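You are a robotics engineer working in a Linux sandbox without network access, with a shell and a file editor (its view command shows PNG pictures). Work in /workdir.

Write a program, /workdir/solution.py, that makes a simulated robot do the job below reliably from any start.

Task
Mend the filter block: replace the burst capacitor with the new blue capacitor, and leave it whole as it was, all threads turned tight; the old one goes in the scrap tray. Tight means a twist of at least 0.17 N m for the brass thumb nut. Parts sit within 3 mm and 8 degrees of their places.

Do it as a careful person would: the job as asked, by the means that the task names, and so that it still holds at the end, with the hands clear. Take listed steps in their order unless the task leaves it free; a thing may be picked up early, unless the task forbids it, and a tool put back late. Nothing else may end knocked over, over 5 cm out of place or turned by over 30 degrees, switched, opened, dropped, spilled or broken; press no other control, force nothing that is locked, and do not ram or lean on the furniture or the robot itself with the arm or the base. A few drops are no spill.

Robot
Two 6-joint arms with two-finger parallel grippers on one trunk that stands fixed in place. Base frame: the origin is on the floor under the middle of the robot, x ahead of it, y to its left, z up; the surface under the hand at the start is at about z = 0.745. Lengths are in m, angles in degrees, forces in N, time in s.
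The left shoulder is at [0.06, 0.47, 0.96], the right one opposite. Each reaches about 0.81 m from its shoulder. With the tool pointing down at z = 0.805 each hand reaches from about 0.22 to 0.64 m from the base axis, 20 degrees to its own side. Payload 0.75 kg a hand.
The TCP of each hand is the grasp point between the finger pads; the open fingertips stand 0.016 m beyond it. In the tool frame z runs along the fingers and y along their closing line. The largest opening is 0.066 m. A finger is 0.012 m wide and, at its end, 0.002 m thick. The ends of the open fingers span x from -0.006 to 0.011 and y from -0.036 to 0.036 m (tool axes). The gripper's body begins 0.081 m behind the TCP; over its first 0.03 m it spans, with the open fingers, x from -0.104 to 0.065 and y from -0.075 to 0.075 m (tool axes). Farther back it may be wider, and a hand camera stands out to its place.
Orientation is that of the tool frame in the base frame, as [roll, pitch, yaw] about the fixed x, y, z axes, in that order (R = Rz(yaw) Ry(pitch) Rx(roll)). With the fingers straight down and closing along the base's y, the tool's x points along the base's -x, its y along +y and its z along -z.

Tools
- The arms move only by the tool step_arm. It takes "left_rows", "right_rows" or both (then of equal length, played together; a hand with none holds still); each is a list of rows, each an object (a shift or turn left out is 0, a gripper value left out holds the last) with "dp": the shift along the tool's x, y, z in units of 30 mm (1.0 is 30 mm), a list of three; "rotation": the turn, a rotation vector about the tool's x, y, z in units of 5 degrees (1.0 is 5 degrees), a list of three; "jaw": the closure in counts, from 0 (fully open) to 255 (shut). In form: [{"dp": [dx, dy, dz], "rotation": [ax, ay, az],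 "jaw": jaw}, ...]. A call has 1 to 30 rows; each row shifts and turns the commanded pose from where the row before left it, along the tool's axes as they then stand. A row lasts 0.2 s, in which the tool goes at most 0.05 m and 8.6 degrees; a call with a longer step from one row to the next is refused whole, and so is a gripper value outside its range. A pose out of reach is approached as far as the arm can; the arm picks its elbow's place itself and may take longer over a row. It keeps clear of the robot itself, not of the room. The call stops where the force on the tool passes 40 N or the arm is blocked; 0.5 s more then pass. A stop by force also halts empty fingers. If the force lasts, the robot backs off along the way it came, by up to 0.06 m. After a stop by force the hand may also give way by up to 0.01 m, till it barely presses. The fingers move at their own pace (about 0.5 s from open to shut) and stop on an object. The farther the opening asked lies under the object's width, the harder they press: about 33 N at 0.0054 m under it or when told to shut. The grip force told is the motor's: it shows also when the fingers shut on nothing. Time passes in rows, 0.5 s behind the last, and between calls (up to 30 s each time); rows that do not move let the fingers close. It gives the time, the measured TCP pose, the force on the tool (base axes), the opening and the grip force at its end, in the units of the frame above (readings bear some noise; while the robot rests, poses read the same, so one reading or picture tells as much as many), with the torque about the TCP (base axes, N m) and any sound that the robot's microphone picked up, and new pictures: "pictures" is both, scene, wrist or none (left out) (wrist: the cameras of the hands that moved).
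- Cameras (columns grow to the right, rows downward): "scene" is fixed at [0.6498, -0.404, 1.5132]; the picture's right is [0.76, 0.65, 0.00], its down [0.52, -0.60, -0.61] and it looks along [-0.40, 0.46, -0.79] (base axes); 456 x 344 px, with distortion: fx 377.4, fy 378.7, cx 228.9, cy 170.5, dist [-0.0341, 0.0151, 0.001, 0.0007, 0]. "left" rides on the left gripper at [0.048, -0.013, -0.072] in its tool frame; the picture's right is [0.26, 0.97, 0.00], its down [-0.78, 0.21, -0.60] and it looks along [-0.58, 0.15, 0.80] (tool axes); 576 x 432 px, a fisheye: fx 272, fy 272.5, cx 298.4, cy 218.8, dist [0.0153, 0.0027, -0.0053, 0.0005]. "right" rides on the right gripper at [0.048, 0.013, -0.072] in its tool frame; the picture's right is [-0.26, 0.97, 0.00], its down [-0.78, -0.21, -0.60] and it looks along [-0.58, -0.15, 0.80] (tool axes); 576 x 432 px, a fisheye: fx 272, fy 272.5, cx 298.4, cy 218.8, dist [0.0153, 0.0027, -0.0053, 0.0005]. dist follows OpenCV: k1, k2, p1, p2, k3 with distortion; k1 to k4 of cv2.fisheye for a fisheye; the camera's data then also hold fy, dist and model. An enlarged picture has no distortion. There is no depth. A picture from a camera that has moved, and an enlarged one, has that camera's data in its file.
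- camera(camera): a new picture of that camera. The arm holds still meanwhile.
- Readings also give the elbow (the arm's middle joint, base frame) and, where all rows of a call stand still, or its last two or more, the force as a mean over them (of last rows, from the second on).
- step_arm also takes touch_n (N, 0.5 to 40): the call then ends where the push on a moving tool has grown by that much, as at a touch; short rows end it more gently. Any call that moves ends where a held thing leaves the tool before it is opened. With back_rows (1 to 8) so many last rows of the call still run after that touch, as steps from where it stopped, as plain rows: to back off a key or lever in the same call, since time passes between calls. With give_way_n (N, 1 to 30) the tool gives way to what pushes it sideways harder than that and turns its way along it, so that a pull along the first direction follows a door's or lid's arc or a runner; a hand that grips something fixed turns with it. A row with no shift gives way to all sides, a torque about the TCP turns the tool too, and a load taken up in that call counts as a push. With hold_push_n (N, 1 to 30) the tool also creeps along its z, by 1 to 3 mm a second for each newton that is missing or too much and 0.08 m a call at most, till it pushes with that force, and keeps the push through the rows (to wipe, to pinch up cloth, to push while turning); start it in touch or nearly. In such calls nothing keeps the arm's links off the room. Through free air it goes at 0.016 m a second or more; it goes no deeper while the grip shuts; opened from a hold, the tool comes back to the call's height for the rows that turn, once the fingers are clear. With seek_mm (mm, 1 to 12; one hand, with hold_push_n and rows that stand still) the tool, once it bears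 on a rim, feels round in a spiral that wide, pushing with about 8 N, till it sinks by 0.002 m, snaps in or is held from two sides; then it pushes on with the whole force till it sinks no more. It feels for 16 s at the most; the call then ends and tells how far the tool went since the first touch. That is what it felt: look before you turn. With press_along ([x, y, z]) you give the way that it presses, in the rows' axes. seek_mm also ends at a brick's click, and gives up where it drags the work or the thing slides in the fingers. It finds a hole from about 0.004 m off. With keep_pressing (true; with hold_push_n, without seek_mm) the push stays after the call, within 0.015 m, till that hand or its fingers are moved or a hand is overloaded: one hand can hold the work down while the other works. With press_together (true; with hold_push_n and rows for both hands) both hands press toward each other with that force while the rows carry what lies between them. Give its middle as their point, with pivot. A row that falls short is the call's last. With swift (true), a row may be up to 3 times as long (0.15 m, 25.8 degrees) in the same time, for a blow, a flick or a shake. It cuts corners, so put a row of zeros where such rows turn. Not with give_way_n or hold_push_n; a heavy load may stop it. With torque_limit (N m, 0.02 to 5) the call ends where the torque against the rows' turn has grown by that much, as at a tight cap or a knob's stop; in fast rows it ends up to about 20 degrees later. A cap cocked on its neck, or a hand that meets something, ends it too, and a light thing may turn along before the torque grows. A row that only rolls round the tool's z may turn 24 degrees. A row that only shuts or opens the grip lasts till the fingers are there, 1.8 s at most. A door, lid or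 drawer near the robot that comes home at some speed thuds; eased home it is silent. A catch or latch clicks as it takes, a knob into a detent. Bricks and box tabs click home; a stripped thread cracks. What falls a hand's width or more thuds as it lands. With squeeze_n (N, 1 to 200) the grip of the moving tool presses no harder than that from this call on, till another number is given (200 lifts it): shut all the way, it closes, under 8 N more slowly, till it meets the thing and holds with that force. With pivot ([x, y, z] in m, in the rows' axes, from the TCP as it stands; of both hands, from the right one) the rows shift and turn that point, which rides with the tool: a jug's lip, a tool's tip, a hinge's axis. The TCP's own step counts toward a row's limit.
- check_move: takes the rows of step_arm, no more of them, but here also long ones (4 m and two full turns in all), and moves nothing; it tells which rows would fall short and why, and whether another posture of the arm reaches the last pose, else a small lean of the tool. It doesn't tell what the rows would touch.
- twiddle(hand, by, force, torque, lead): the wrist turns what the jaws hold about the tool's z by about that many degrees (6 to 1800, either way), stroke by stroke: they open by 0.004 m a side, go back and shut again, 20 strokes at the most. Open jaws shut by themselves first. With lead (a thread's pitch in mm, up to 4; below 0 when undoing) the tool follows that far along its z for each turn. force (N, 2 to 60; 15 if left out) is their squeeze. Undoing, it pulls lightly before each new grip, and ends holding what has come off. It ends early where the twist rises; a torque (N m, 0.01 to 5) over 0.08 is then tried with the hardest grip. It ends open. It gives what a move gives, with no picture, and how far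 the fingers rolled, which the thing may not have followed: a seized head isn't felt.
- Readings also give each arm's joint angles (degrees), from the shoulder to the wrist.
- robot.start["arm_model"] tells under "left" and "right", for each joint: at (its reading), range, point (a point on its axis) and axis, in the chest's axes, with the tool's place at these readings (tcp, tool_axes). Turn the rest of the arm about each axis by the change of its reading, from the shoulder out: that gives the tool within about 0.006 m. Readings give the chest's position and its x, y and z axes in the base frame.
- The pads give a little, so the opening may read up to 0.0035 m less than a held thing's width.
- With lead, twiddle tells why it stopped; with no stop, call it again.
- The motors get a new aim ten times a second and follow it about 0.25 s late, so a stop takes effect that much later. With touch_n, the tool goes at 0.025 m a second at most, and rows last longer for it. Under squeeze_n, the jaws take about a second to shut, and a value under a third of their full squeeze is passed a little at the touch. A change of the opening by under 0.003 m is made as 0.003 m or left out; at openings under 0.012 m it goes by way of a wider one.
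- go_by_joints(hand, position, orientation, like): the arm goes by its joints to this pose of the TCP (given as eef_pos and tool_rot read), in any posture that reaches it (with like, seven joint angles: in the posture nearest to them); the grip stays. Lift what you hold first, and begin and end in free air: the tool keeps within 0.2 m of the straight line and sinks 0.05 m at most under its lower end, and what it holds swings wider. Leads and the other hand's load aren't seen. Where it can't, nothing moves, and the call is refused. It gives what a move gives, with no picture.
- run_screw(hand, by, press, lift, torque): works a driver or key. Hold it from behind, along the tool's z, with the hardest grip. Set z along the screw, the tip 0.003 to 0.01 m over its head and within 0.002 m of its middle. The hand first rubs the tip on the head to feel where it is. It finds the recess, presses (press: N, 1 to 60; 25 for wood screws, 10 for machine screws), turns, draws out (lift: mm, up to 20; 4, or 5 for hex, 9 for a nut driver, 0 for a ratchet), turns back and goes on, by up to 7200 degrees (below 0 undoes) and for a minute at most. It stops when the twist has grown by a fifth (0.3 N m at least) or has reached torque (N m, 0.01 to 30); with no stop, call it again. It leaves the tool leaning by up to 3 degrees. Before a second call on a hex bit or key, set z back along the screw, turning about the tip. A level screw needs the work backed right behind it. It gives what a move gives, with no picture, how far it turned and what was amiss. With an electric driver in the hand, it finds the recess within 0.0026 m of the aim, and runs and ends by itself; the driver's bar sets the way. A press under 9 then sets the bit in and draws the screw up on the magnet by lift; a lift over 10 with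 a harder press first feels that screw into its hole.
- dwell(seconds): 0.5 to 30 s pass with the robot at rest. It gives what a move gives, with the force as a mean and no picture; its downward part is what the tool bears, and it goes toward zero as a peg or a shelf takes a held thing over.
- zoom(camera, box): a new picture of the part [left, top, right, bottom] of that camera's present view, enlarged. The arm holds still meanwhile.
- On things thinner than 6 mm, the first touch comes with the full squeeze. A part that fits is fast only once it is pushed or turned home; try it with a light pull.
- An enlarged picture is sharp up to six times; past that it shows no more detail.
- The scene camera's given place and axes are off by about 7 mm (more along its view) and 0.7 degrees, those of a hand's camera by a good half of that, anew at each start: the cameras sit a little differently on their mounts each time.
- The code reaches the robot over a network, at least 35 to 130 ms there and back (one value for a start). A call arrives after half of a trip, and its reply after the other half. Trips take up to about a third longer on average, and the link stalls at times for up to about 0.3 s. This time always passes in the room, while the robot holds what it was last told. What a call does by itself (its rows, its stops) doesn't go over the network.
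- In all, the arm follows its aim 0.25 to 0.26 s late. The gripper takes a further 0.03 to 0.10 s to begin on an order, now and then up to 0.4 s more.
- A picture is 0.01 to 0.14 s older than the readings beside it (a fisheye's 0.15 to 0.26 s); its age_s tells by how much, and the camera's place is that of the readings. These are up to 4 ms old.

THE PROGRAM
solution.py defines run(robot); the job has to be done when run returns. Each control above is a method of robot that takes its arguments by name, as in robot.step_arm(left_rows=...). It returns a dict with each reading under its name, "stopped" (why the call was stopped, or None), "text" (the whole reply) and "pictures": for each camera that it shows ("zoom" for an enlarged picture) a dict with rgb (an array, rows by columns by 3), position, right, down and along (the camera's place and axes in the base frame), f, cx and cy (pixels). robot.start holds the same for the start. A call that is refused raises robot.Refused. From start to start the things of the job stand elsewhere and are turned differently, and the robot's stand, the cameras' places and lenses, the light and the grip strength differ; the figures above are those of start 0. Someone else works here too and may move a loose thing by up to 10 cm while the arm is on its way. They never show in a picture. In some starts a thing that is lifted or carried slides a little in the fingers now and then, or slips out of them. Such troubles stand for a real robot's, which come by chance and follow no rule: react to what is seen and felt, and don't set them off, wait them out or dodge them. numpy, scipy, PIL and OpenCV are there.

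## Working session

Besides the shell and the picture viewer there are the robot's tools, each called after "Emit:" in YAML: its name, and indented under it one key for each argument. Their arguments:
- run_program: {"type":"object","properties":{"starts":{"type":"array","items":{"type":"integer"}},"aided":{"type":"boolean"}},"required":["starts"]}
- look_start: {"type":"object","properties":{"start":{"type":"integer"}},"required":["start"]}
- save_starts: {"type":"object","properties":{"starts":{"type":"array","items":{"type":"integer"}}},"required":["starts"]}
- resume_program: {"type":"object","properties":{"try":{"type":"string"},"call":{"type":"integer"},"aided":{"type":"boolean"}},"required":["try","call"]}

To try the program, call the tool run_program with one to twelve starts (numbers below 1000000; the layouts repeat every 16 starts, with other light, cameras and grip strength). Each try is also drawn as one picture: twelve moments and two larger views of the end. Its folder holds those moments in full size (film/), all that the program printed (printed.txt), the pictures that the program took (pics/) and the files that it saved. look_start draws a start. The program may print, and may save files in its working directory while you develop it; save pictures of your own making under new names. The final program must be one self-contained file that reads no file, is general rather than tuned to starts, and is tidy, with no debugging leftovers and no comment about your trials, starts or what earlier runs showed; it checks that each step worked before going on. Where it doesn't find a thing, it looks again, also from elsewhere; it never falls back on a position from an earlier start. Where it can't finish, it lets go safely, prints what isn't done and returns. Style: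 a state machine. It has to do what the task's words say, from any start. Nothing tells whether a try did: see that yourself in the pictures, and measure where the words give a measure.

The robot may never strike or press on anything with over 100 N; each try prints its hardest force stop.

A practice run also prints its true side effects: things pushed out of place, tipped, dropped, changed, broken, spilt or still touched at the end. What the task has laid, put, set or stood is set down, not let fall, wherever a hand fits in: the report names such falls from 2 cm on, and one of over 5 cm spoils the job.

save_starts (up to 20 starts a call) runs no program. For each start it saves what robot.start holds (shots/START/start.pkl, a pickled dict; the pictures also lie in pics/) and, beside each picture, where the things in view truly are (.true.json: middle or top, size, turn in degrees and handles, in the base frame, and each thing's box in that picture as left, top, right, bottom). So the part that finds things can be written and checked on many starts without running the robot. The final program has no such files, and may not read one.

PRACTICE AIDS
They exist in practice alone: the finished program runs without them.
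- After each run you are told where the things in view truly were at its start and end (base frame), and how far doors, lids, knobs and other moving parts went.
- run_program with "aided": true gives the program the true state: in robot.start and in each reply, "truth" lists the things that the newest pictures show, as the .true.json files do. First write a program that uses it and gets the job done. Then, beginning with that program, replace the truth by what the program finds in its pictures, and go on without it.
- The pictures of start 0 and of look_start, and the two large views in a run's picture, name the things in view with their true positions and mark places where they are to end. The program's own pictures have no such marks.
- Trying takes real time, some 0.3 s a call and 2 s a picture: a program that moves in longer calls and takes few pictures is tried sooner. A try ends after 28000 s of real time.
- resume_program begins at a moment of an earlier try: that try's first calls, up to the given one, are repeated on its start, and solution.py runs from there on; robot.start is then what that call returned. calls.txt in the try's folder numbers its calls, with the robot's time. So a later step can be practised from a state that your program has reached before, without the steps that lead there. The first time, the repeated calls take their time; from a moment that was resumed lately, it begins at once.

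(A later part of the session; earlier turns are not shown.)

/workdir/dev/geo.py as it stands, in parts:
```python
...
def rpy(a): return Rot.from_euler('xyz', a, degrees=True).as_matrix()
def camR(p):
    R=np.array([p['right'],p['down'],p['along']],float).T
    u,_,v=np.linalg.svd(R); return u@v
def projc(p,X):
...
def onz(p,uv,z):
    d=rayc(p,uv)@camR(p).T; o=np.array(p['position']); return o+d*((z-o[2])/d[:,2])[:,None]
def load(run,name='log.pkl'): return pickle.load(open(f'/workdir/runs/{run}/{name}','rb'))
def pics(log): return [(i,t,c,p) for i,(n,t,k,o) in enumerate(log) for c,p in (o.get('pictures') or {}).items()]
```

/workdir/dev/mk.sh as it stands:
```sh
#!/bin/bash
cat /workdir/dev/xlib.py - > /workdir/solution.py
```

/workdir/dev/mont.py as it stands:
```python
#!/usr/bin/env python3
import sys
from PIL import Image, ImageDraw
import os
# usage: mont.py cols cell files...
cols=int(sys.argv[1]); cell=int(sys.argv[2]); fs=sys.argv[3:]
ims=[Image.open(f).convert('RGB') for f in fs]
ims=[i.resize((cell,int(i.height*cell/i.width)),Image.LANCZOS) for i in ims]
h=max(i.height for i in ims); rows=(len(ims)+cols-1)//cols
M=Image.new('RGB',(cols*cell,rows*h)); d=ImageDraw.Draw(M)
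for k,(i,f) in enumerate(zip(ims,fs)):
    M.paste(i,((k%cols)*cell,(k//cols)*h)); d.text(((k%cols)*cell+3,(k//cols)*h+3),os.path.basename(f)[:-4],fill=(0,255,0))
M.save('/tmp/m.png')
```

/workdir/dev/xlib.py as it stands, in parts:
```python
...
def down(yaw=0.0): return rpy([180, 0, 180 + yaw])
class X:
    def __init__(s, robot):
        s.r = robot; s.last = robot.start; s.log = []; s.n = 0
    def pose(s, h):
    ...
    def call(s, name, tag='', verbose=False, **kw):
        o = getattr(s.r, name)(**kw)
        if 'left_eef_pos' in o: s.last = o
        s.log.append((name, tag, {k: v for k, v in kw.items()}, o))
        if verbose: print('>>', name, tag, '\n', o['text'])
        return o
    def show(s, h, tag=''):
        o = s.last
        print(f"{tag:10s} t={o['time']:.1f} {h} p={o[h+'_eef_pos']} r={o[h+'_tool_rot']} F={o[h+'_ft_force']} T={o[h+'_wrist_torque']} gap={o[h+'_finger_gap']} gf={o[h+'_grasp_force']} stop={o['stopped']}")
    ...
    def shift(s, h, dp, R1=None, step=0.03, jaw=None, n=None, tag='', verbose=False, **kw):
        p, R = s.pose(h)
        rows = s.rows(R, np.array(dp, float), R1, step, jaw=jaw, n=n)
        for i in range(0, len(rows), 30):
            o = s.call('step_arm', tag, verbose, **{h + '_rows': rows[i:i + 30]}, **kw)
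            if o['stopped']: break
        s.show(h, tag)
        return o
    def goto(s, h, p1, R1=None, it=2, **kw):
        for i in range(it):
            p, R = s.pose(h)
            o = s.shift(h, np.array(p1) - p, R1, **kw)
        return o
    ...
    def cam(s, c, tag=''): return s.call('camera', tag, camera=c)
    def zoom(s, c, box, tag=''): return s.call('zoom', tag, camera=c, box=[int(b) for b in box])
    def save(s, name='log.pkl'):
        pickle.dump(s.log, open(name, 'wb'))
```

Emit:
resume_program:
  try: "004_start0"
  call: 8
  aided: true

```text
start 0: the program ran to its end; ended at 74 s after 5 calls; force stops 0; side effects: none; picture: runs/005_start0/film.png
truly, at the start (base frame, m): grey filter cover middle [0.375, 0.03, 0.8], turned -90.0 degrees; blue capacitor middle [0.472, 0.245, 0.768], turned 171.0 degrees; brass thumb nut middle [0.375, 0.094, 0.823], turned -90.0 degrees; brass thumb nut middle [0.375, -0.034, 0.823], turned -90.0 degrees; scrap tray top [0.398, -0.195, 0.761], turned -90.0 degrees; scrap tray middle [0.398, -0.195, 0.769], turned -90.0 degrees; filter block middle [0.403, 0.03, 0.793], turned -90.0 degrees; filter board middle [0.388, 0.03, 0.761], turned -90.0 degrees; speaker plug middle [0.528, -0.17, 0.752], turned -177.0 degrees; dummy load middle [0.608, -0.09, 0.781], turned -90.0 degrees; speaker lead middle [0.574, -0.315, 0.748]; spare preamp valve middle [0.585, 0.245, 0.798], turned -90.0 degrees; spare rectifier valve middle [0.58, 0.36, 0.815], turned -90.0 degrees; amplifier plug middle [0.705, 0.022, 0.793], turned -90.0 degrees; valve rack middle [0.565, 0.3, 0.756], turned -90.0 degrees; spare power valve middle [0.58, 0.42, 0.817], turned -90.0 degrees
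truly, at the end (base frame, m): grey filter cover middle [0.376, 0.03, 0.8], turned -90.0 degrees; blue capacitor middle [0.472, 0.245, 0.768], turned 171.0 degrees; brass thumb nut middle [0.376, 0.094, 0.825], turned 50.0 degrees; brass thumb nut middle [0.375, -0.034, 0.823], turned -90.0 degrees; scrap tray top [0.398, -0.195, 0.761], turned -90.0 degrees; filter block middle [0.404, 0.03, 0.793], turned -90.0 degrees; filter board middle [0.388, 0.03, 0.761], turned -90.0 degrees; scrap tray middle [0.398, -0.195, 0.769], turned -90.0 degrees; spare preamp valve middle [0.585, 0.245, 0.798], turned -90.0 degrees; valve rack middle [0.565, 0.3, 0.756], turned -90.0 degrees; dummy load middle [0.608, -0.09, 0.781], turned -90.0 degrees; speaker plug middle [0.528, -0.17, 0.752], turned -177.0 degrees; spare rectifier valve middle [0.58, 0.36, 0.815], turned -90.0 degrees; bench outlet switch middle [0.709, 0.1, 0.784], turned to -12.0 degrees (shut -12.0, open 12.0); amplifier plug middle [0.705, 0.022, 0.793], turned -90.0 degrees; speaker lead middle [0.574, -0.315, 0.748]
truly, parts that move: bench outlet switch turns from -12 (shut) to 12 (open) degrees: -12 at the start, -12 to -12 on the way, -12 at the end; test button slides from 0 (shut) to 2 (open) mm: -0 at the start, -0 to -0 on the way, -0 at the end
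           t=10.0 left p=[0.3784, 0.0899, 0.8327] r=[180.0, -0.1, -180.0] F=[0.4, -1.2, 0.1] T=[-0.1, -0.05, -0.01] gap=0.043 gf=0.4 stop=None
           t=73.3 left p=[0.3743, 0.0945, 0.8354] r=[-179.4, 1.8, -81.2] F=[0.4, -0.8, 0.7] T=[0.01, 0.05, -0.04] gap=0.0578 gf=0.0 stop=None
: [[1.0, 0.0, 0.0], [0.0, 1.0, 0.0], [0.0, 0.0, 1.0]]
fingers rolled: -519.0
strokes: 6
[{'name': 'brass thumb nut', 'centre': [0.376, 0.094, 0.825], 'size': [0.025, 0.025, 0.011], 'yaw': 50.0, 'tilt': 0, 'foot_top_z': [0.819, 0.83]}, {'name': 'brass thumb nut', 'centre': [0.375, -0.034, 0.823], 'size': [0.025, 0.025, 0.011], 'yaw': -90.0, 'tilt': 0, 'foot_top_z': [0.818, 0.829]}]
```

```bash
cd /workdir/dev; ./mk.sh <<'EOF'
import time
def run(robot):
    x = X(robot)
    for i in range(6):
        t0 = time.time()
        o = x.call('twiddle', hand='left', by=-1800, lead=-1.0, force=20); x.show('left'); print(o['text'].split('chest axes')[1][55:], time.time() - t0)
        o2 = x.zoom('left', [220, 90, 380, 250], 'down')
        print([(t['centre'], t['yaw'], t['tilt']) for t in o2['truth'] if 'nut' in t['name']])
        if o['left_finger_gap'] < 0.03: break
    x.cam('left')
    x.save()
EOF
```

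```text
(no output)
```

Emit:
resume_program:
  try: "005_start0"
  call: 13
  aided: true

```text
start 0: the program ran to its end; ended at 92 s after 3 calls; force stops 0; side effects: ht nut0 is still touched; picture: runs/006_start0/film.png
truly, at the start (base frame, m): grey filter cover middle [0.375, 0.03, 0.8], turned -90.0 degrees; blue capacitor middle [0.472, 0.245, 0.768], turned 171.0 degrees; brass thumb nut middle [0.375, 0.094, 0.823], turned -90.0 degrees; brass thumb nut middle [0.375, -0.034, 0.823], turned -90.0 degrees; scrap tray top [0.398, -0.195, 0.761], turned -90.0 degrees; scrap tray middle [0.398, -0.195, 0.769], turned -90.0 degrees; filter block middle [0.403, 0.03, 0.793], turned -90.0 degrees; filter board middle [0.388, 0.03, 0.761], turned -90.0 degrees; speaker plug middle [0.528, -0.17, 0.752], turned -177.0 degrees; dummy load middle [0.608, -0.09, 0.781], turned -90.0 degrees; speaker lead middle [0.574, -0.315, 0.748]; spare preamp valve middle [0.585, 0.245, 0.798], turned -90.0 degrees; spare rectifier valve middle [0.58, 0.36, 0.815], turned -90.0 degrees; amplifier plug middle [0.705, 0.022, 0.793], turned -90.0 degrees; valve rack middle [0.565, 0.3, 0.756], turned -90.0 degrees; spare power valve middle [0.58, 0.42, 0.817], turned -90.0 degrees
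truly, at the end (base frame, m): grey filter cover middle [0.376, 0.03, 0.8], turned -90.0 degrees; blue capacitor middle [0.472, 0.245, 0.768], turned 171.0 degrees; brass thumb nut middle [0.376, 0.094, 0.825], turned 12.0 degrees; brass thumb nut middle [0.375, -0.034, 0.823], turned -90.0 degrees; scrap tray top [0.398, -0.195, 0.761], turned -90.0 degrees; filter block middle [0.404, 0.03, 0.793], turned -90.0 degrees; filter board middle [0.388, 0.03, 0.761], turned -90.0 degrees; blackened fuse middle [0.537, 0.215, 0.779], turned -90.0 degrees; glass fuse middle [0.537, 0.26, 0.779], turned -90.0 degrees; scrap tray middle [0.398, -0.195, 0.769], turned -90.0 degrees; spare preamp valve middle [0.585, 0.245, 0.798], turned -90.0 degrees; valve rack middle [0.565, 0.3, 0.756], turned -90.0 degrees; dummy load middle [0.608, -0.09, 0.781], turned -90.0 degrees; speaker plug middle [0.528, -0.17, 0.752], turned -177.0 degrees; spare rectifier valve middle [0.58, 0.36, 0.815], turned -90.0 degrees; bench outlet switch middle [0.709, 0.1, 0.784], turned to -12.0 degrees (shut -12.0, open 12.0)
truly, parts that move: bench outlet switch turns from -12 (shut) to 12 (open) degrees: -12 at the start, -12 to -12 on the way, -12 at the end
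           t=91.3 left p=[0.3727, 0.107, 0.8321] r=[-179.8, -3.6, 99.2] F=[-0.1, -0.3, 1.7] T=[0.08, 0.01, 0.0] gap=0.0 gf=9.3 stop=the grip shut on nothing
ingers rolled: 0.0
strokes: 0
stopped: the grip shut on nothing 33.818686962127686
[([0.376, 0.094, 0.825], 12.0, 0), ([0.375, -0.034, 0.823], -90.0, 0)]
```

```bash
cd /workdir/runs; /workdir/dev/mont.py 4 400 005*/pics/*zoom.png 006*/pics/*zoom.png
```

```text
(no output)
```

View /tmp/m.png

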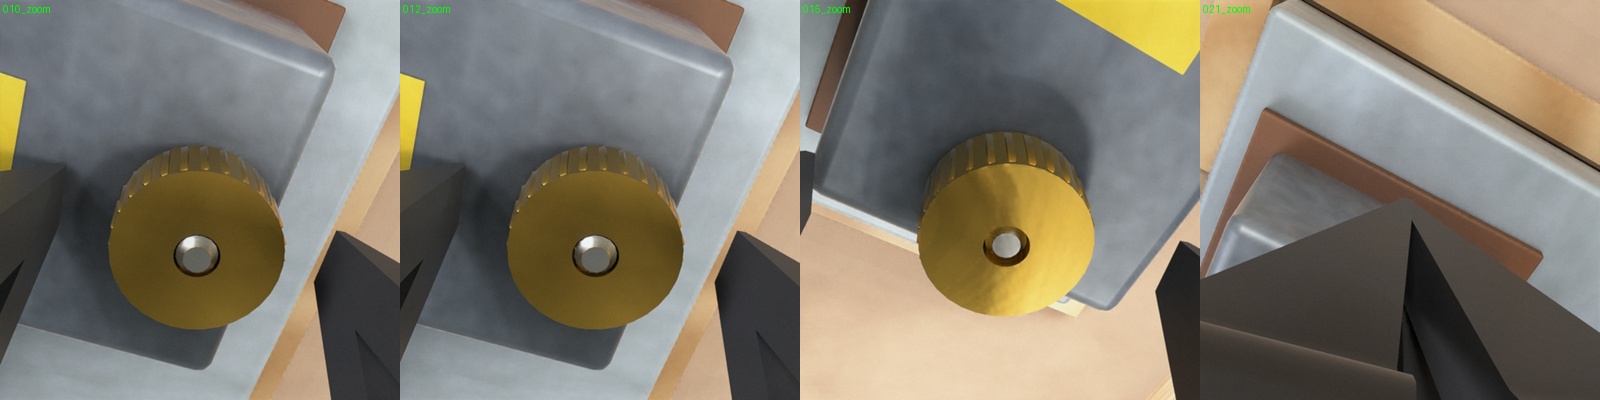

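```bash
cd /workdir/dev; sed -i 's/        s.show(h, tag)$/        if s.talk: s.show(h, tag)/; s/s.r = robot; s.last/s.talk = False; s.r = robot; s.last/' xlib.py; cat >> xlib.py <<'EOF'
    def roll(s, h, deg, **kw):
        n = max(1, math.ceil(abs(deg) / 23.5))
        return s.call('step_arm', 'roll', **{h + '_rows': [{'rotation': [0, 0, deg / n / 5]}] * n}, **kw)
EOF
./mk.sh <<'EOF'
import time
def run(robot):
    x = X(robot); t0 = time.time()
    for h, o, sg in (('left', 'right', 1), ('right', 'left', -1)):
        x.goto(o, [0.33, -0.27 * sg, 1.0], down(), it=1)
        x.goto(h, [0.375, 0.03, 0.90], down(), it=2)
        j = x.last[h + '_joint angles'][6]; print(h, j, time.time() - t0)
        x.roll(h, 10); j2 = x.last[h + '_joint angles'][6]; sgn = np.sign(j2 - j); print(j2)
        x.roll(h, sgn * (-160 - j2))
        for k in range(9):
            x.zoom(h, [130, 0, 460, 260], 'roll')
            if k < 8: x.roll(h, sgn * 40)
        for k in range(2):
            x.roll(h, -sgn * 80); x.zoom(h, [130, 0, 460, 260], 'back')
        x.goto(h, [0.375, 0.03, 0.90], down(), it=1)
        for p in ([0.33, 0.03, 0.88], [0.42, 0.03 + sg * 0.03, 0.95], [0.375, 0.03 + sg * .07, 0.87], [0.375, 0.03, 1.0]):
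            x.goto(h, p, down(), it=1); x.zoom(h, [130, 0, 460, 260], 'pos')
        x.cam(h, 'pos')
    print(time.time() - t0)
    x.save()
EOF
```

```text
(no output)
```

Emit:
run_program:
  starts: [0,2]

```text
start 0: the program ran to its end; ended at 59 s after 72 calls; force stops 0; side effects: none; picture: runs/007_start0/film.png
truly, at the start (base frame, m): grey filter cover middle [0.375, 0.03, 0.8], turned -90.0 degrees; blue capacitor middle [0.472, 0.245, 0.768], turned 171.0 degrees; brass thumb nut middle [0.375, 0.094, 0.823], turned -90.0 degrees; brass thumb nut middle [0.375, -0.034, 0.823], turned -90.0 degrees; scrap tray top [0.398, -0.195, 0.761], turned -90.0 degrees; scrap tray middle [0.398, -0.195, 0.769], turned -90.0 degrees; filter block middle [0.403, 0.03, 0.793], turned -90.0 degrees; filter board middle [0.388, 0.03, 0.761], turned -90.0 degrees; speaker plug middle [0.528, -0.17, 0.752], turned -177.0 degrees; dummy load middle [0.608, -0.09, 0.781], turned -90.0 degrees; speaker lead middle [0.574, -0.315, 0.748]; spare preamp valve middle [0.585, 0.245, 0.798], turned -90.0 degrees; spare rectifier valve middle [0.58, 0.36, 0.815], turned -90.0 degrees; amplifier plug middle [0.705, 0.022, 0.793], turned -90.0 degrees; valve rack middle [0.565, 0.3, 0.756], turned -90.0 degrees; spare power valve middle [0.58, 0.42, 0.817], turned -90.0 degrees
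truly, at the end (base frame, m): grey filter cover middle [0.375, 0.03, 0.8], turned -90.0 degrees; blue capacitor middle [0.472, 0.245, 0.768], turned 171.0 degrees; brass thumb nut middle [0.375, 0.094, 0.823], turned -90.0 degrees; brass thumb nut middle [0.375, -0.034, 0.823], turned -90.0 degrees; scrap tray top [0.398, -0.195, 0.761], turned -90.0 degrees; filter block middle [0.403, 0.03, 0.793], turned -90.0 degrees; filter board middle [0.388, 0.03, 0.761], turned -90.0 degrees; scrap tray middle [0.398, -0.195, 0.769], turned -90.0 degrees; dummy load middle [0.608, -0.09, 0.781], turned -90.0 degrees; speaker plug middle [0.528, -0.17, 0.752], turned -177.0 degrees; spare rectifier valve middle [0.58, 0.36, 0.815], turned -90.0 degrees; spare preamp valve middle [0.585, 0.245, 0.798], turned -90.0 degrees; valve rack middle [0.565, 0.3, 0.756], turned -90.0 degrees; spare power valve middle [0.58, 0.42, 0.817], turned -90.0 degrees; amplifier plug middle [0.705, 0.022, 0.793], turned -90.0 degrees; bench outlet switch middle [0.709, 0.1, 0.784], turned to -12.0 degrees (shut -12.0, open 12.0)
truly, parts that move: bench outlet switch turns from -12 (shut) to 12 (open) degrees: -12 at the start, -12 to -12 on the way, -12 at the end; test button slides from 0 (shut) to 2 (open) mm: -0 at the start, -0 to -0 on the way, -0 at the end
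left 54.6 3.7062931060791016
45.2
right 57.9 57.20804309844971
64.5
103.7070620059967

start 2: the program ran to its end; ended at 59 s after 72 calls; force stops 0; side effects: none; picture: runs/007_start2/film.png
truly, at the start (base frame, m): grey filter cover middle [0.375, 0.03, 0.8], turned -90.0 degrees; blue capacitor middle [0.387, 0.226, 0.768], turned -55.0 degrees; brass thumb nut middle [0.375, 0.094, 0.823], turned -90.0 degrees; brass thumb nut middle [0.375, -0.034, 0.823], turned -90.0 degrees; scrap tray top [0.398, -0.195, 0.761], turned -90.0 degrees; scrap tray middle [0.398, -0.195, 0.769], turned -90.0 degrees; filter block middle [0.403, 0.03, 0.793], turned -90.0 degrees; filter board middle [0.388, 0.03, 0.761], turned -90.0 degrees; speaker plug middle [0.528, -0.17, 0.752], turned -177.0 degrees; dummy load middle [0.607, -0.09, 0.781], turned -90.0 degrees; blackened fuse middle [0.537, 0.215, 0.779], turned -90.0 degrees; glass fuse middle [0.537, 0.26, 0.779], turned -90.0 degrees; spare preamp valve middle [0.585, 0.245, 0.798], turned -90.0 degrees; spare rectifier valve middle [0.58, 0.36, 0.815], turned -90.0 degrees; speaker lead middle [0.574, -0.315, 0.748]; valve rack middle [0.565, 0.3, 0.756], turned -90.0 degrees
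truly, at the end (base frame, m): grey filter cover middle [0.375, 0.03, 0.8], turned -90.0 degrees; blue capacitor middle [0.387, 0.226, 0.768], turned -55.0 degrees; brass thumb nut middle [0.375, 0.094, 0.823], turned -90.0 degrees; brass thumb nut middle [0.375, -0.034, 0.823], turned -90.0 degrees; scrap tray top [0.398, -0.195, 0.761], turned -90.0 degrees; filter block middle [0.403, 0.03, 0.793], turned -90.0 degrees; filter board middle [0.388, 0.03, 0.761], turned -90.0 degrees; scrap tray middle [0.398, -0.195, 0.769], turned -90.0 degrees; glass fuse middle [0.537, 0.26, 0.779], turned -90.0 degrees; blackened fuse middle [0.537, 0.215, 0.779], turned -90.0 degrees; dummy load middle [0.607, -0.09, 0.781], turned -90.0 degrees; spare rectifier valve middle [0.58, 0.36, 0.815], turned -90.0 degrees; spare preamp valve middle [0.585, 0.245, 0.798], turned -90.0 degrees; speaker plug middle [0.528, -0.17, 0.752], turned -177.0 degrees; valve rack middle [0.565, 0.3, 0.756], turned -90.0 degrees; spare power valve middle [0.58, 0.42, 0.817], turned -90.0 degrees
truly, parts that move: bench outlet switch turns from -12 (shut) to 12 (open) degrees: -12 at the start, -12 to -12 on the way, -12 at the end
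left 54.2 4.354299306869507
45.3
right 57.5 57.779194593429565
67.1
104.82209324836731
```

```bash
cd /workdir/runs; ls; /workdir/dev/mont.py 5 360 $(ls 007*/pics/*zoom.png | head -15)
```

```text
002_start0
003_start0
004_start0
005_start0
006_start0
007_start0
007_start2
```

View /tmp/m.png

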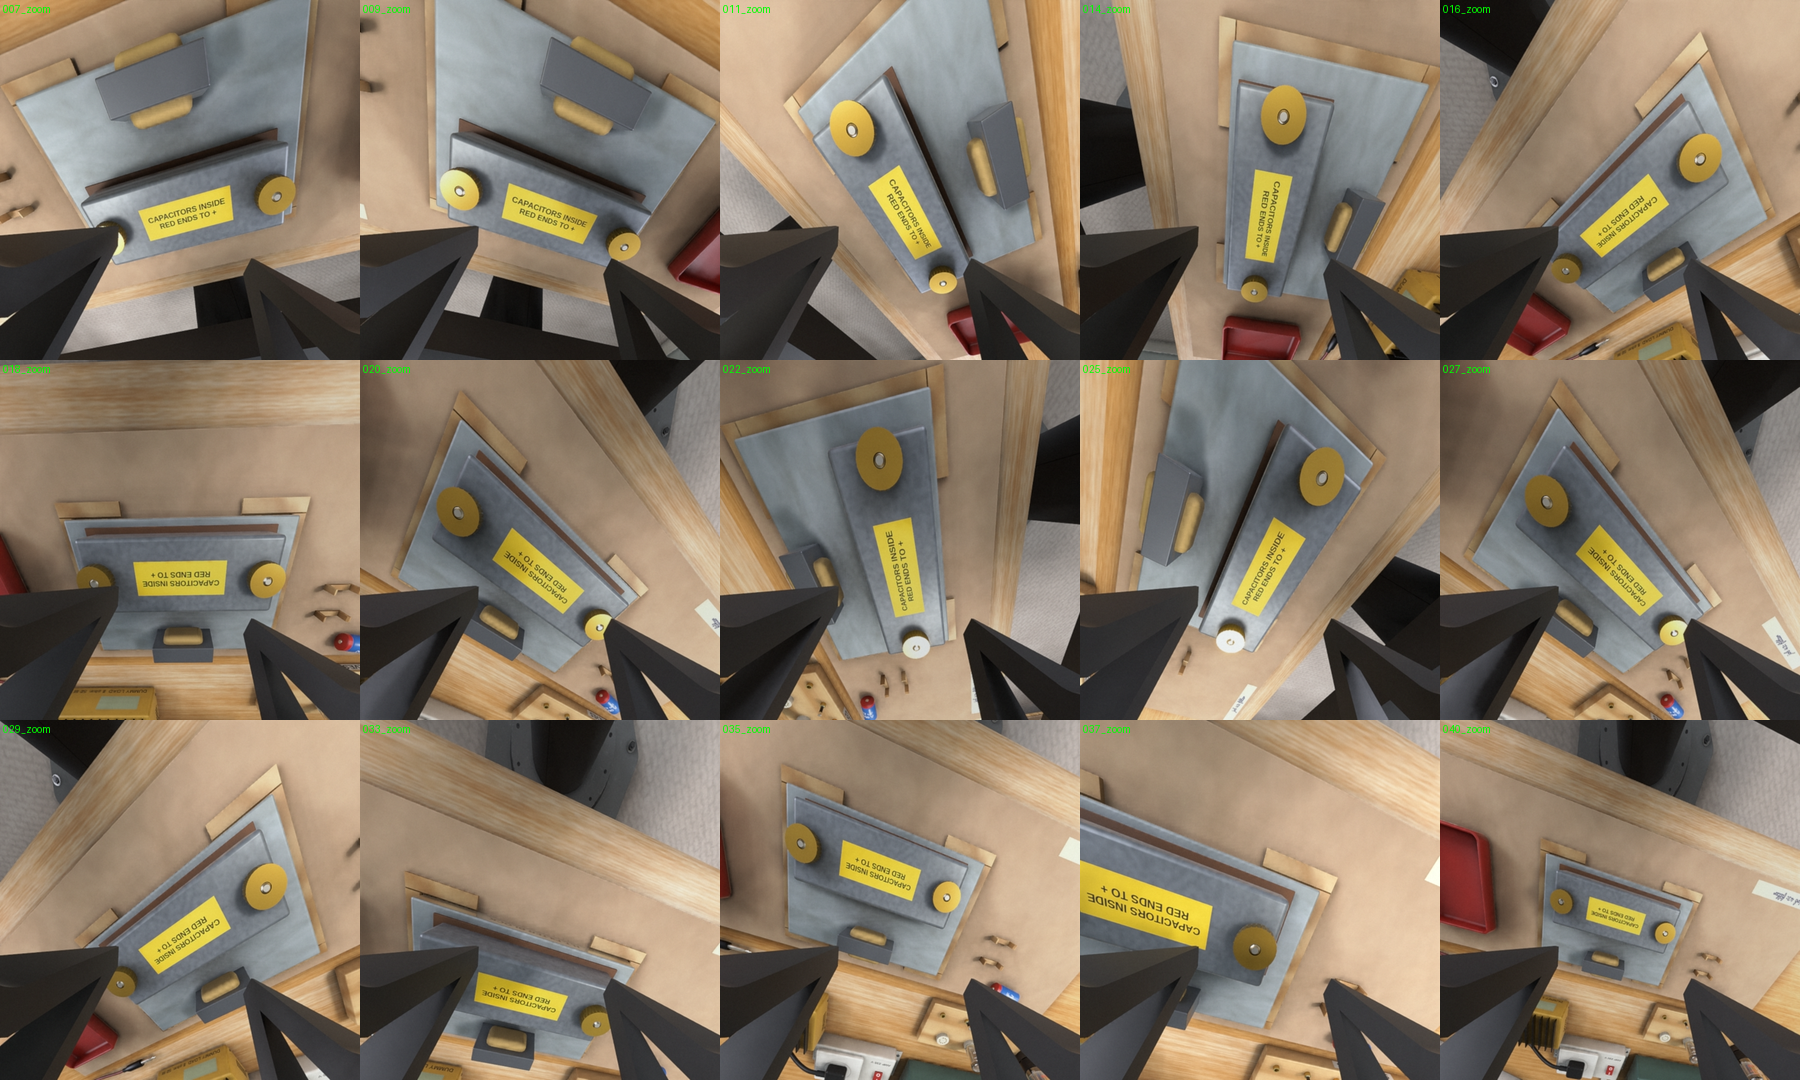

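```bash
cd /workdir/dev; cat > trk.py <<'EOF'
from geo import *
from scipy.ndimage import map_coordinates, gaussian_filter1d, gaussian_filter
def T(R=None,t=(0,0,0)):
    M=np.eye(4); M[:3,3]=t
    if R is not None: M[:3,:3]=R
    return M
def ap(M,X): return np.asarray(X)@M[:3,:3].T+M[:3,3]
def ex(v): return T(Rot.from_rotvec(v[3:]).as_matrix(),v[:3])
inv=np.linalg.inv
def camT(p): return T(camR(p),p['position'])
def warm(rgb):
    f=rgb.astype(np.float32); return (f[...,0]-f[...,2])/(f[...,0]+f[...,2]+30)
def line(a,b,step=0.002,m=0.0015):
    a=np.array(a,float); b=np.array(b,float); L=np.linalg.norm(b-a); d=(b-a)/L
    s=np.linspace(m,L-m,max(2,int(L/step))); return a+s[:,None]*d, np.tile(d,(len(s),1))
def rect(x0,x1,y0,y1,z,**k):
    c=[(x0,y0,z),(x1,y0,z),(x1,y1,z),(x0,y1,z)]
    r=[line(c[i],c[(i+1)%4],**k) for i in range(4)]
    return np.vstack([a for a,b in r]),np.vstack([b for a,b in r])
def circ(x,y,z,r,n=40):
    a=np.arange(n)*2*np.pi/n
    return np.c_[x+r*np.cos(a),y+r*np.sin(a),z+0*a],np.c_[-np.sin(a),np.cos(a),0*a]
def hidden(o,X,boxes):
    h=np.zeros(len(X),bool); d=o-X; d=np.where(abs(d)<1e-9,1e-9,d)
    for lo,hi in boxes:
        a=(np.array(lo)-X)/d; b=(np.array(hi)-X)/d
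        t0=np.minimum(a,b).max(1); t1=np.maximum(a,b).min(1)
        h|=(t1>np.maximum(t0,0.004))&(t0<1)
    return h
def search(p,F,M,X,D,sg,rng):
    uv=projc(p,ap(M,X)); t=projc(p,ap(M,X+1e-4*D))-uv; t/=np.linalg.norm(t,axis=1)[:,None]+1e-12
    n=np.c_[t[:,1],-t[:,0]]
    s=np.arange(-rng-3,rng+3.01,0.5)
    pr=0
    for k in (-1.5,0,1.5):
        q=uv[:,None]+s[None,:,None]*n[:,None]+k*t[:,None]
        pr=pr+map_coordinates(F,[q[...,1],q[...,0]],order=1,cval=np.nan)/3
    g=gaussian_filter1d(pr,1.6,axis=1,order=1)*2*sg[:,None]
    ok=np.isfinite(g).all(1)&(ap(M,X)[:,2]>0.01); g=np.nan_to_num(g)
    w=g*np.exp(-0.5*(s/rng)**2); w[:,:5]=-1; w[:,-5:]=-1
    i=w.argmax(1).clip(1,len(s)-2); r=np.arange(len(i))
    for k in range(2): i=(i+(g[r,i+1]>g[r,i])-0-(g[r,i-1]>g[r,i])).clip(1,len(s)-2)
    a,b,c=g[r,i-1],g[r,i],g[r,i+1]
    off=s[i]+0.25*((a-c)/np.minimum(a-2*b+c,-1e-9)).clip(-1,1)
    return uv+off[:,None]*n,n,np.where(ok,b,0)
def model(v,o):
    lx0,lx1,ly0,ly1,bx,by,bz,px0,px1,py,pz,nr,nz,ny=v
    parts=[]
    parts.append((*rect(lx0,lx1,ly0,ly1,0.0003),1,0))
    parts.append((*rect(-bx,bx,-by,by,bz,step=0.003,m=.003),1,1))
    parts.append((*rect(px0,px1,-py,py,pz,step=0.003,m=.004),-1,2))
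    for s in (-1,1):
        X,D=circ(0,s*ny,nz,nr); parts.append((X,D,1,3))
    return np.vstack([p[0] for p in parts]),np.vstack([p[1] for p in parts]),np.concatenate([[p[2]]*len(p[0]) for p in parts]),np.concatenate([[p[3]]*len(p[0]) for p in parts])
V0=np.array([-.0135,.0135,-.035,.035,.034,.081,-.036,-.04,.096,.1,-.039,.012,.011,.064])
BOX=[((-.029,-.076,-.036),(.029,.076,-.0005)),((-.013,.051,0),(.013,.077,.0105)),((-.013,-.077,0),(.013,-.051,.0105)),((.05,-.03,-.04),(.095,.03,.005))]
def label_init(p):
    rgb=p['rgb'].astype(float); m=((np.minimum(rgb[...,0],rgb[...,1])-rgb[...,2])>0.55*rgb[...,0])&(rgb[...,1]>0.82*rgb[...,0])&(rgb[...,0]>110)
    cs,_=cv2.findContours(cv2.morphologyEx(m.astype(np.uint8),cv2.MORPH_OPEN,np.ones((3,3))),cv2.RETR_EXTERNAL,cv2.CHAIN_APPROX_NONE)
    best=None
    for c in cs:
        if len(c)<60: continue
        P=onz(p,c[:,0],.818); (cx,cy),(w,h),a=cv2.minAreaRect((P[:,:2]*1000).astype(np.float32))
        if w<h: w,h,a=h,w,a+90
        e=abs(w-70)+abs(h-27)
        if best is None or e<best[0]: best=(e,cx,cy,(a%180)-90)
    return T(rpy([0,0,best[3]]),[best[1]/1000,best[2]/1000,.818]),best[0]
def matches(p,M,v,rng):
    o=inv(M)[:3,3]; X,D,sg,k=model(v,o)
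    vis=~hidden(o,X,BOX)
    out=np.c_[D[:,1],-D[:,0],D[:,2]]
    vis&=~((k>0)&(((o-X)*out).sum(1)>0))|(k==0)
    if 'F' not in p: p['F']=warm(p['rgb'])
    q,n,b=search(p,p['F'],M,X,D,sg,rng)
    ok=vis&(b>0.012)
    return np.where(ok)[0],q[ok],n[ok]
def fit(p,M,v,rngs=(20,12,6,3,3)):
    for rng in rngs:
        i,q,n=matches(p,M,v,rng); X=model(v,None)[0][i]
        f=lambda d:np.r_[((projc(p,ap(M@ex(d),X))-q)*n).sum(1),d[:3]/.01,d[3:]/.05]
        s=least_squares(f,np.zeros(6),loss='cauchy',f_scale=rng/6,x_scale=[.001]*3+[.01]*3); M=M@ex(s.x)
    return M,(i,q,n),s.fun[:-6]
def draw(p,M,v,m):
    im=p['rgb'].copy(); X=model(v,None)[0]
    for u in projc(p,ap(M,X)): cv2.circle(im,tuple(np.round(u).clip(-1e4,1e4).astype(int)),1,(255,0,0),-1)
    for u in m[1]: cv2.circle(im,tuple(np.round(u).astype(int)),1,(0,255,0),-1)
    return im
def sheet(ims,cols,name='/tmp/m.png'):
    h=max(i.shape[0] for i in ims); w=max(i.shape[1] for i in ims); S=np.zeros((h*((len(ims)+cols-1)//cols),w*cols,3),np.uint8)
    for k,i in enumerate(ims): S[k//cols*h:k//cols*h+i.shape[0],k%cols*w:k%cols*w+i.shape[1]]=i
    cv2.imwrite(name,S[...,::-1])
EOF
cat > t2.py <<'EOF'
from trk import *
import trk
P=[p for r in('007_start0','007_start2') for i,t,c,p in pics(load(r)) if c=='zoom']
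Ms=[];v=V0.copy()
for p in P:
    B,e=label_init(p); Ms.append(inv(camT(p))@B)
# polarity
p=P[5]; X,D,sg,k=model(v,None); print([search(p,warm(p['rgb']),Ms[5],X,D,s*sg,8)[2][k==0].mean() for s in(1,-1)])
EOF
python3 t2.py
```

```text
[np.float64(0.12354363990016282), np.float64(0.0038297224239916736)]
```

```bash
cd /workdir/dev; cat >> t2.py <<'EOF'
for it in range(4):
    R=[fit(p,M,v,(20,12,6,3) if it==0 else (8,4,3)) for p,M in zip(P,Ms)]; Ms=[r[0] for r in R]
    free=[0,1,2,3,4,5,6,7,8,9,10,11,12]
    def f(z):
        vv=v.copy(); vv[free]=z[:len(free)]; X=model2(vv); out=[]
        for j,(p,r) in enumerate(zip(P,R)):
            i,q,n=r[1]; out.append(((projc(p,ap(r[0]@ex(z[len(free)+6*j:][:6]),X[i]))-q)*n).sum(1))
        return np.concatenate(out+[[(vv[12]-.011)*1e4]])
    X0=model(v,None)[0]; J=[]
    for a in range(len(v)):
        vv=v.copy(); vv[a]+=1e-8; J.append((model(vv,None)[0]-X0)/1e-8 if len(model(vv,None)[0])==len(X0) else (X0-model(vv-2e-8*np.eye(len(v))[a],None)[0])/1e-8)
    J=np.array(J); model2=lambda vv:X0+np.tensordot(vv-v,J,1)
    s=least_squares(f,np.r_[v[free],np.zeros(6*len(P))],loss='cauchy',f_scale=.7,x_scale='jac',max_nfev=12)
    v=v.copy(); v[free]=s.x[:len(free)]; Ms=[M@ex(s.x[len(free)+6*j:][:6]) for j,M in enumerate(Ms)]
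    print((v*1000).round(2),np.median(abs(s.fun)))
R=[fit(p,M,v,(4,3)) for p,M in zip(P,Ms)]
print([round(float(np.median(abs(r[2]))),2) for r in R])
pickle.dump((v,[r[0] for r in R]),open('t2.pkl','wb'))
sheet([draw(P[j],R[j][0],v,R[j][1]) for j in (0,3,5,13,12,40)],3)
EOF
time python3 t2.py
```

```text
[np.float64(0.12354363990016282), np.float64(0.0038297224239916736)]
[-13.2   13.21 -35.39  35.25  33.82  81.38 -34.08 -39.9   95.94  99.98 -39.24  12.64  11.1   64.  ] 0.13347008505734587
[-13.11  13.16 -35.25  35.16  33.85  81.7  -35.46 -39.97  95.99 100.09 -40.17  12.62  10.68  64.  ] 0.11342297011945476
[-13.11  13.16 -35.25  35.15  33.84  81.68 -35.4  -39.98  96.   100.1  -40.19  12.62  10.68  64.  ] 0.11379727322168356
[-13.11  13.15 -35.25  35.15  33.84  81.68 -35.39 -39.97  95.99 100.09 -40.18  12.62  10.68  64.  ] 0.11307514021253455
[0.07, 0.1, 0.11, 0.1, 0.12, 0.13, 0.1, 0.09, 0.11, 0.08, 0.15, 0.28, 0.1, 0.11, 0.12, 0.09, 0.09, 0.11, 0.1, 0.08, 0.07, 0.08, 0.09, 0.1, 0.1, 0.08, 0.16, 0.12, 0.32, 0.1, 0.11, 0.12, 0.15, 0.11, 0.12, 0.1, 0.12, 0.16, 0.18, 0.11, 0.12, 0.16, 0.09, 0.09, 0.09, 0.1, 0.08, 0.09, 0.12, 0.11, 0.08, 0.13, 0.15, 0.1, 0.15, 0.1, 0.13, 0.1, 0.32, 0.09]
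real	0m52.415s
user	1m2.343s
sys	0m3.080s
```

View /tmp/m.png

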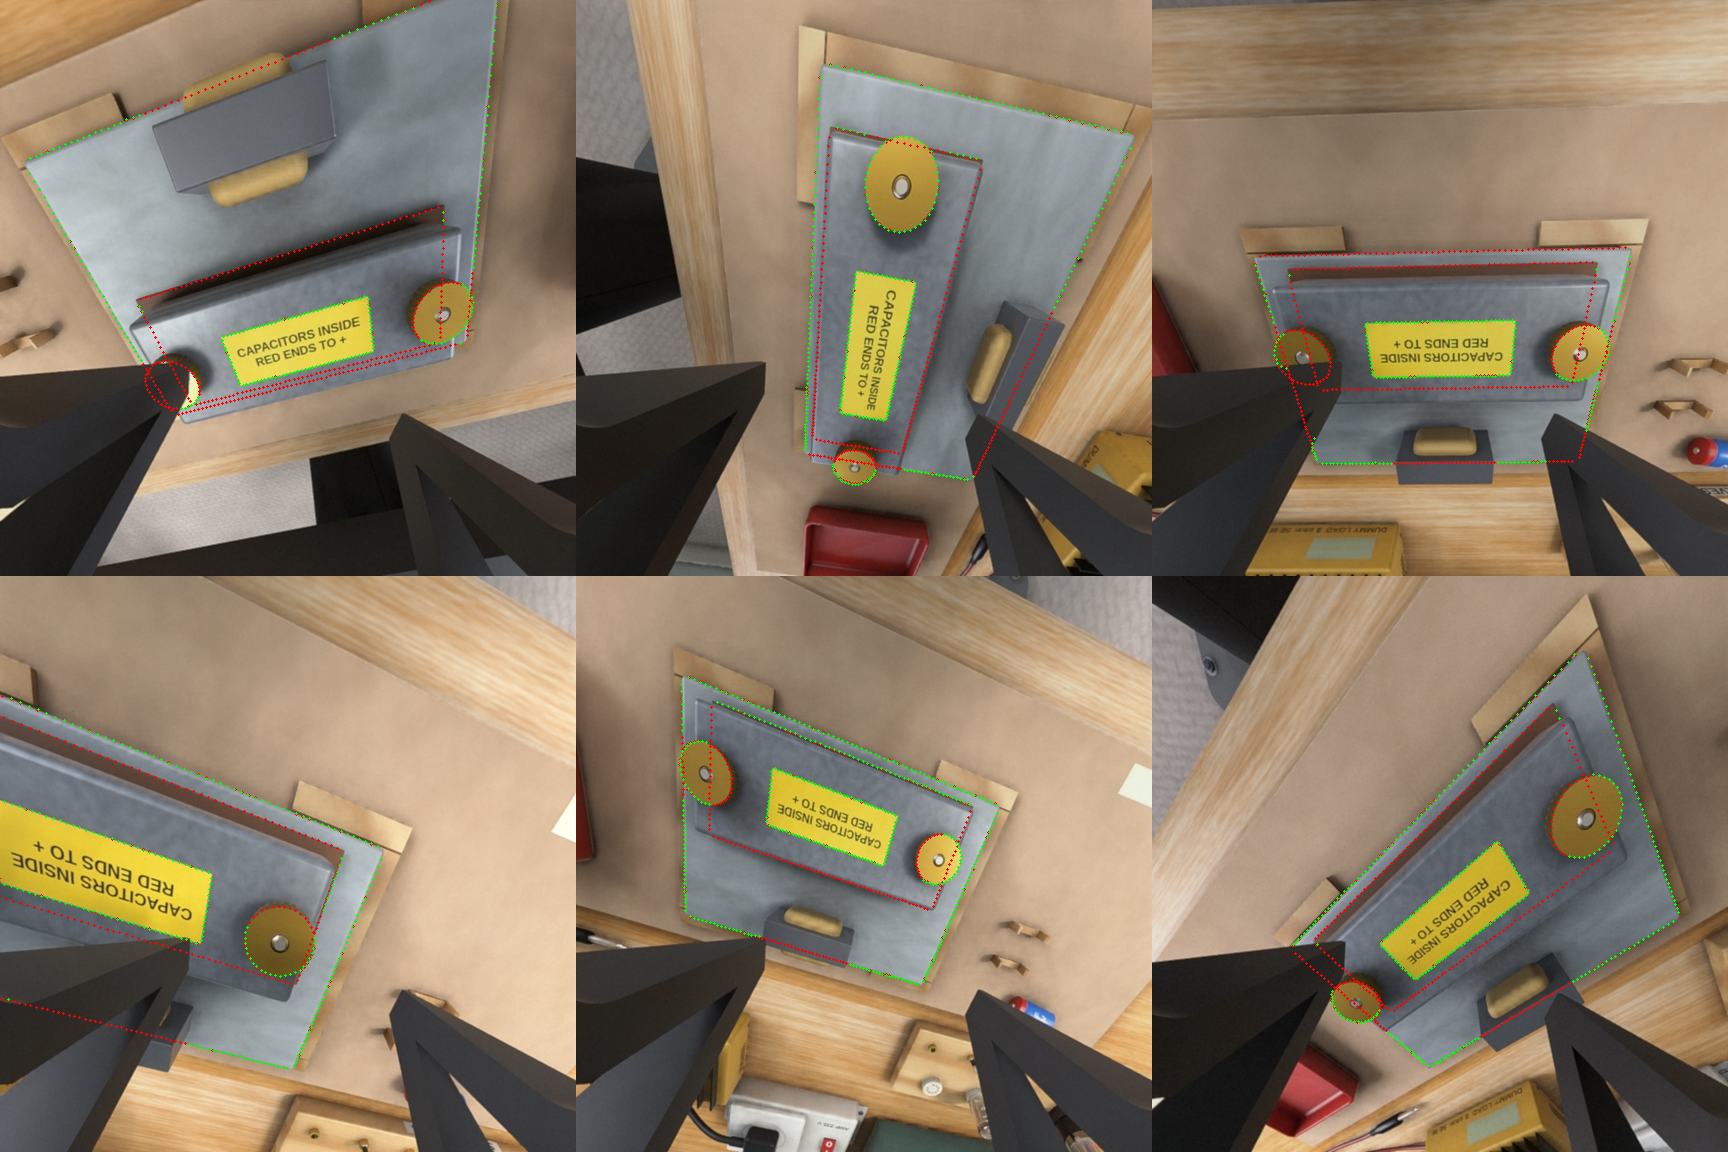

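```bash
cd /workdir/dev; cat > t3.py <<'EOF'
from trk import *
v,Ms=pickle.load(open('t2.pkl','rb'))
B=T(None,[.375,.03,.818]); j=0; D=[]
for r in('007_start0','007_start2'):
    L=load(r)
    for i,t,c,p in pics(L):
        if c!='zoom': continue
        h=L[i][2]['camera']; k=i
        while 'left_eef_pos' not in L[k][3]: k-=1
        o=L[k][3]; Tr=T(rpy(o[h+'_tool_rot']),o[h+'_eef_pos'])
        Cr=camT(p); Ct=B@inv(Ms[j]); j+=1
        D.append((r,h,t,o[h+'_joint angles'],Tr,Cr,Ct))
pickle.dump(D,open('t3.pkl','wb'))
for r,h,t,q,Tr,Cr,Ct in D:
    if r=='007_start2' and h=='right': continue
    X=inv(Tr)@Cr
    Tt=Ct@inv(X)
    print(r[-1],h[0],t,int(q[6]),'base dp',((Tt[:3,3]-Tr[:3,3])*1000).round(1),'rot',Rot.from_matrix(Tt[:3,:3]@Tr[:3,:3].T).as_rotvec(degrees=True).round(1),'| tool dp',(inv(Tr)@Tt)[:3,3].round(4)*1000,Rot.from_matrix((inv(Tr)@Tt)[:3,:3]).as_rotvec(degrees=True).round(1))
EOF
python3 t3.py
```

```text
0 l roll -159 base dp [-0.2  6.5  0.2] rot [-0.9  3.   5.1] | tool dp [-3.8 -5.3 -0.2] [-2.4 -2.  -5.1]
0 l roll -121 base dp [0.2 5.1 0.2] rot [-0.9  2.7 -0.2] | tool dp [ 0.6 -5.1 -0.2] [-0.7 -2.8  0.2]
0 l roll -81 base dp [ 0.6  4.4 -0.1] rot [-0.8  2.8 -0.2] | tool dp [ 3.5 -2.7  0.1] [ 1.4 -2.5  0.2]
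0 l roll -41 base dp [ 1.8  5.1 -0.3] rot [-0.5  2.9  0.1] | tool dp [5.2 1.3 0.3] [ 2.8 -0.7 -0.1]
0 l roll -1 base dp [ 2.8  5.9 -0.1] rot [-0.3  3.   0.3] | tool dp [3.3 5.6 0. ] [ 2.7  1.5 -0.3]
0 l roll 38 base dp [2.4 7.1 0.3] rot [-0.4  3.3 -0.6] | tool dp [-0.4  7.4 -0.3] [1.2 3.1 0.6]
0 l roll 78 base dp [ 1.8  7.4 -0. ] rot [-0.6  3.5 -0.2] | tool dp [-4.7  6.   0. ] [-0.9  3.4  0.2]
0 l roll 118 base dp [ 1.  21.3  0.4] rot [-0.8  3.6  0.1] | tool dp [-19.6   8.3  -0.5] [-2.9  2.3 -0.1]
0 l roll 158 base dp [ 0.1 31.5 -0.2] rot [-1.4  3.3  0. ] | tool dp [-30.5  -7.8   0. ] [-3.6  0.5 -0. ]
0 l back 80 base dp [2.8 6.4 0.1] rot [-0.8  3.3  5.3] | tool dp [-5.3  4.5 -0.1] [-0.8  3.3 -5.4]
0 l back 0 base dp [ 2.4  6.4 -0. ] rot [-0.2  3.2  5.5] | tool dp [3.8 5.7 0. ] [ 2.6  1.8 -5.5]
0 l pos 58 base dp [6.8 6.1 2.8] rot [0.5 5.2 3.5] | tool dp [-6.8  6.1 -2.8] [-0.5  5.2 -3.4]
0 l pos 49 base dp [-2.1  3.6 -3.3] rot [-0.7  3.4  2. ] | tool dp [2.1 3.6 3.2] [ 0.6  3.4 -2.1]
0 l pos 49 base dp [3.9 5.  3.4] rot [-0.4  3.4  3.4] | tool dp [-3.9  5.  -3.4] [ 0.4  3.4 -3.4]
0 l pos 54 base dp [ 2.6  8.8 -5.4] rot [-0.3  3.5  1.7] | tool dp [-2.5  8.9  5.4] [ 0.3  3.5 -1.7]
0 r roll -158 base dp [-4.7 -3.9 -7.5] rot [-2.2 -1.4  0.5] | tool dp [-6.1  0.3  7.5] [-2.6 -0.2 -0.5]
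0 r roll -120 base dp [-5.1  0.2 -7. ] rot [-2.  -1.1  3.7] | tool dp [-5.1 -0.1  7. ] [-2.   1.2 -3.7]
0 r roll -80 base dp [-1.8  3.5 -4.9] rot [-1.9 -1.1  2. ] | tool dp [-3.7 -1.4  4.9] [-0.7  2.2 -2. ]
0 r roll -40 base dp [ 2.1  4.2 -2.5] rot [-1.6 -1.2  3.3] | tool dp [-3.9 -2.7  2.4] [ 1.   1.8 -3.2]
0 r roll 0 base dp [ 5.3  1.1 -6.2] rot [-1.7 -1.3  3.1] | tool dp [-3.7 -3.9  6.2] [ 2.   0.7 -3.2]
0 r roll 39 base dp [ 6.6 -2.3 -4.7] rot [-1.5 -1.5  2.2] | tool dp [-5.6 -4.1  4.7] [ 1.9 -1.  -2.2]
0 r roll 79 base dp [  5.   -6.1 -16.6] rot [-2.4 -1.1  3.8] | tool dp [-6.9 -3.8 16.6] [ 1.8 -1.9 -3.8]
0 r roll 119 base dp [ 2.6 -7.2 -5.6] rot [-1.8 -1.8  3.7] | tool dp [-7.5 -1.1  5.7] [-0.7 -2.5 -3.7]
0 r roll 159 base dp [-3.  -5.9  2.1] rot [-1.5 -1.6  2.3] | tool dp [-6.4 -1.7 -2. ] [-1.9 -1.1 -2.2]
0 r back 80 base dp [ 4.6 -6.3 -6.9] rot [-1.9 -1.6  1.9] | tool dp [-6.6 -4.   6.9] [ 1.2 -2.2 -1.9]
0 r back 1 base dp [ 4.9  1.  -4.6] rot [-1.4 -1.3  0.8] | tool dp [-3.5 -3.5  4.6] [ 1.9  0.5 -0.8]
0 r pos 61 base dp [10.6 -1.5 -0. ] rot [-1.4 -1.4  2.4] | tool dp [-10.6  -1.5  -0. ] [ 1.4 -1.4 -2.3]
0 r pos 56 base dp [ 5.6 -4.3 -5.2] rot [-1.6 -1.5  1.8] | tool dp [-5.6 -4.3  5.1] [ 1.6 -1.5 -1.8]
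0 r pos 54 base dp [ 9.8 -1.  -1.7] rot [-1.6  1.3  2.7] | tool dp [-9.8 -1.   1.6] [ 1.6  1.3 -2.7]
0 r pos 56 base dp [ 5.8 -4.5 -5.4] rot [-1.6 -1.4  1.8] | tool dp [-5.7 -4.6  5.4] [ 1.6 -1.4 -1.8]
2 l roll -160 base dp [ 1.1  2.5 -2.9] rot [0.4 0.6 1.5] | tool dp [-0.5 -2.7  2.9] [-0.  -0.7 -1.5]
2 l roll -121 base dp [ 0.8  0.7 -3. ] rot [-0.2  0.7 -1.8] | tool dp [ 0.8 -0.7  3. ] [-0.2 -0.8  1.8]
2 l roll -81 base dp [ 0.4  1.2 -2.8] rot [-0.2  0.6 -1.7] | tool dp [ 1.1 -0.6  2.8] [ 0.2 -0.6  1.7]
2 l roll -41 base dp [ 0.6  1.1 -3. ] rot [-0.3  0.2 -2. ] | tool dp [1.1 0.5 3. ] [ 0.2 -0.3  2. ]
2 l roll -1 base dp [ 1.2  0.1 -3. ] rot [-0.5 -0.4 -2.5] | tool dp [-0.6  1.   3. ] [-0.  -0.6  2.5]
2 l roll 38 base dp [ 1.6  1.3 -3.2] rot [ 0.2 -0.4 -2.4] | tool dp [-1.1  1.7  3.2] [-0.3 -0.3  2.4]
2 l roll 78 base dp [ 1.2  1.7 -3.2] rot [ 0.6 -0.3 -2.1] | tool dp [-1.8  1.1  3.2] [-0.4 -0.5  2.1]
2 l roll 118 base dp [ 1.4  2.3 -3.3] rot [ 0.7  0.1 -2. ] | tool dp [-2.7 -0.2  3.2] [-0.4 -0.6  2. ]
2 l roll 158 base dp [ 1.8  1.1 -3.1] rot [ 0.3  0.2 -1. ] | tool dp [-0.7 -2.   3.1] [-0.2 -0.4  1. ]
2 l back 80 base dp [ 1.2  1.5 -3.3] rot [ 0.5 -0.2  1.3] | tool dp [-1.8  0.9  3.3] [-0.3 -0.4 -1.3]
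2 l back 0 base dp [ 0.7  0.9 -2.8] rot [-0.3 -0.2  1.2] | tool dp [0.4 1.1 2.8] [-0.  -0.3 -1.2]
2 l pos 58 base dp [ 4.6  1.  -1.5] rot [ 0.5  0.4 -0.5] | tool dp [-4.6  1.   1.5] [-0.5  0.4  0.5]
2 l pos 49 base dp [ 0.2  0.1 -4.2] rot [ 0.3 -0.2 -0.7] | tool dp [-0.2  0.2  4.2] [-0.3 -0.2  0.7]
2 l pos 49 base dp [ 2.   0.8 -1.6] rot [ 0.2 -0.1 -0.5] | tool dp [-2.   0.8  1.6] [-0.2 -0.1  0.5]
2 l pos 53 base dp [ 1.2  1.  -5.5] rot [ 0.3 -0.2 -0.7] | tool dp [-1.1  1.1  5.5] [-0.3 -0.2  0.7]
```

```bash
cd /workdir/dev; cat > t4.py <<'EOF'
from trk import *
v,Ms=pickle.load(open('t2.pkl','rb'))
P=[p for r in('007_start0','007_start2') for i,t,c,p in pics(load(r)) if c=='zoom']
sheet([draw(P[j],Ms[j],v,matches(P[j],Ms[j],v,3)) for j in (7,8,18,21,22,23)],3)
EOF
python3 t4.py
```

```text
(no output)
```

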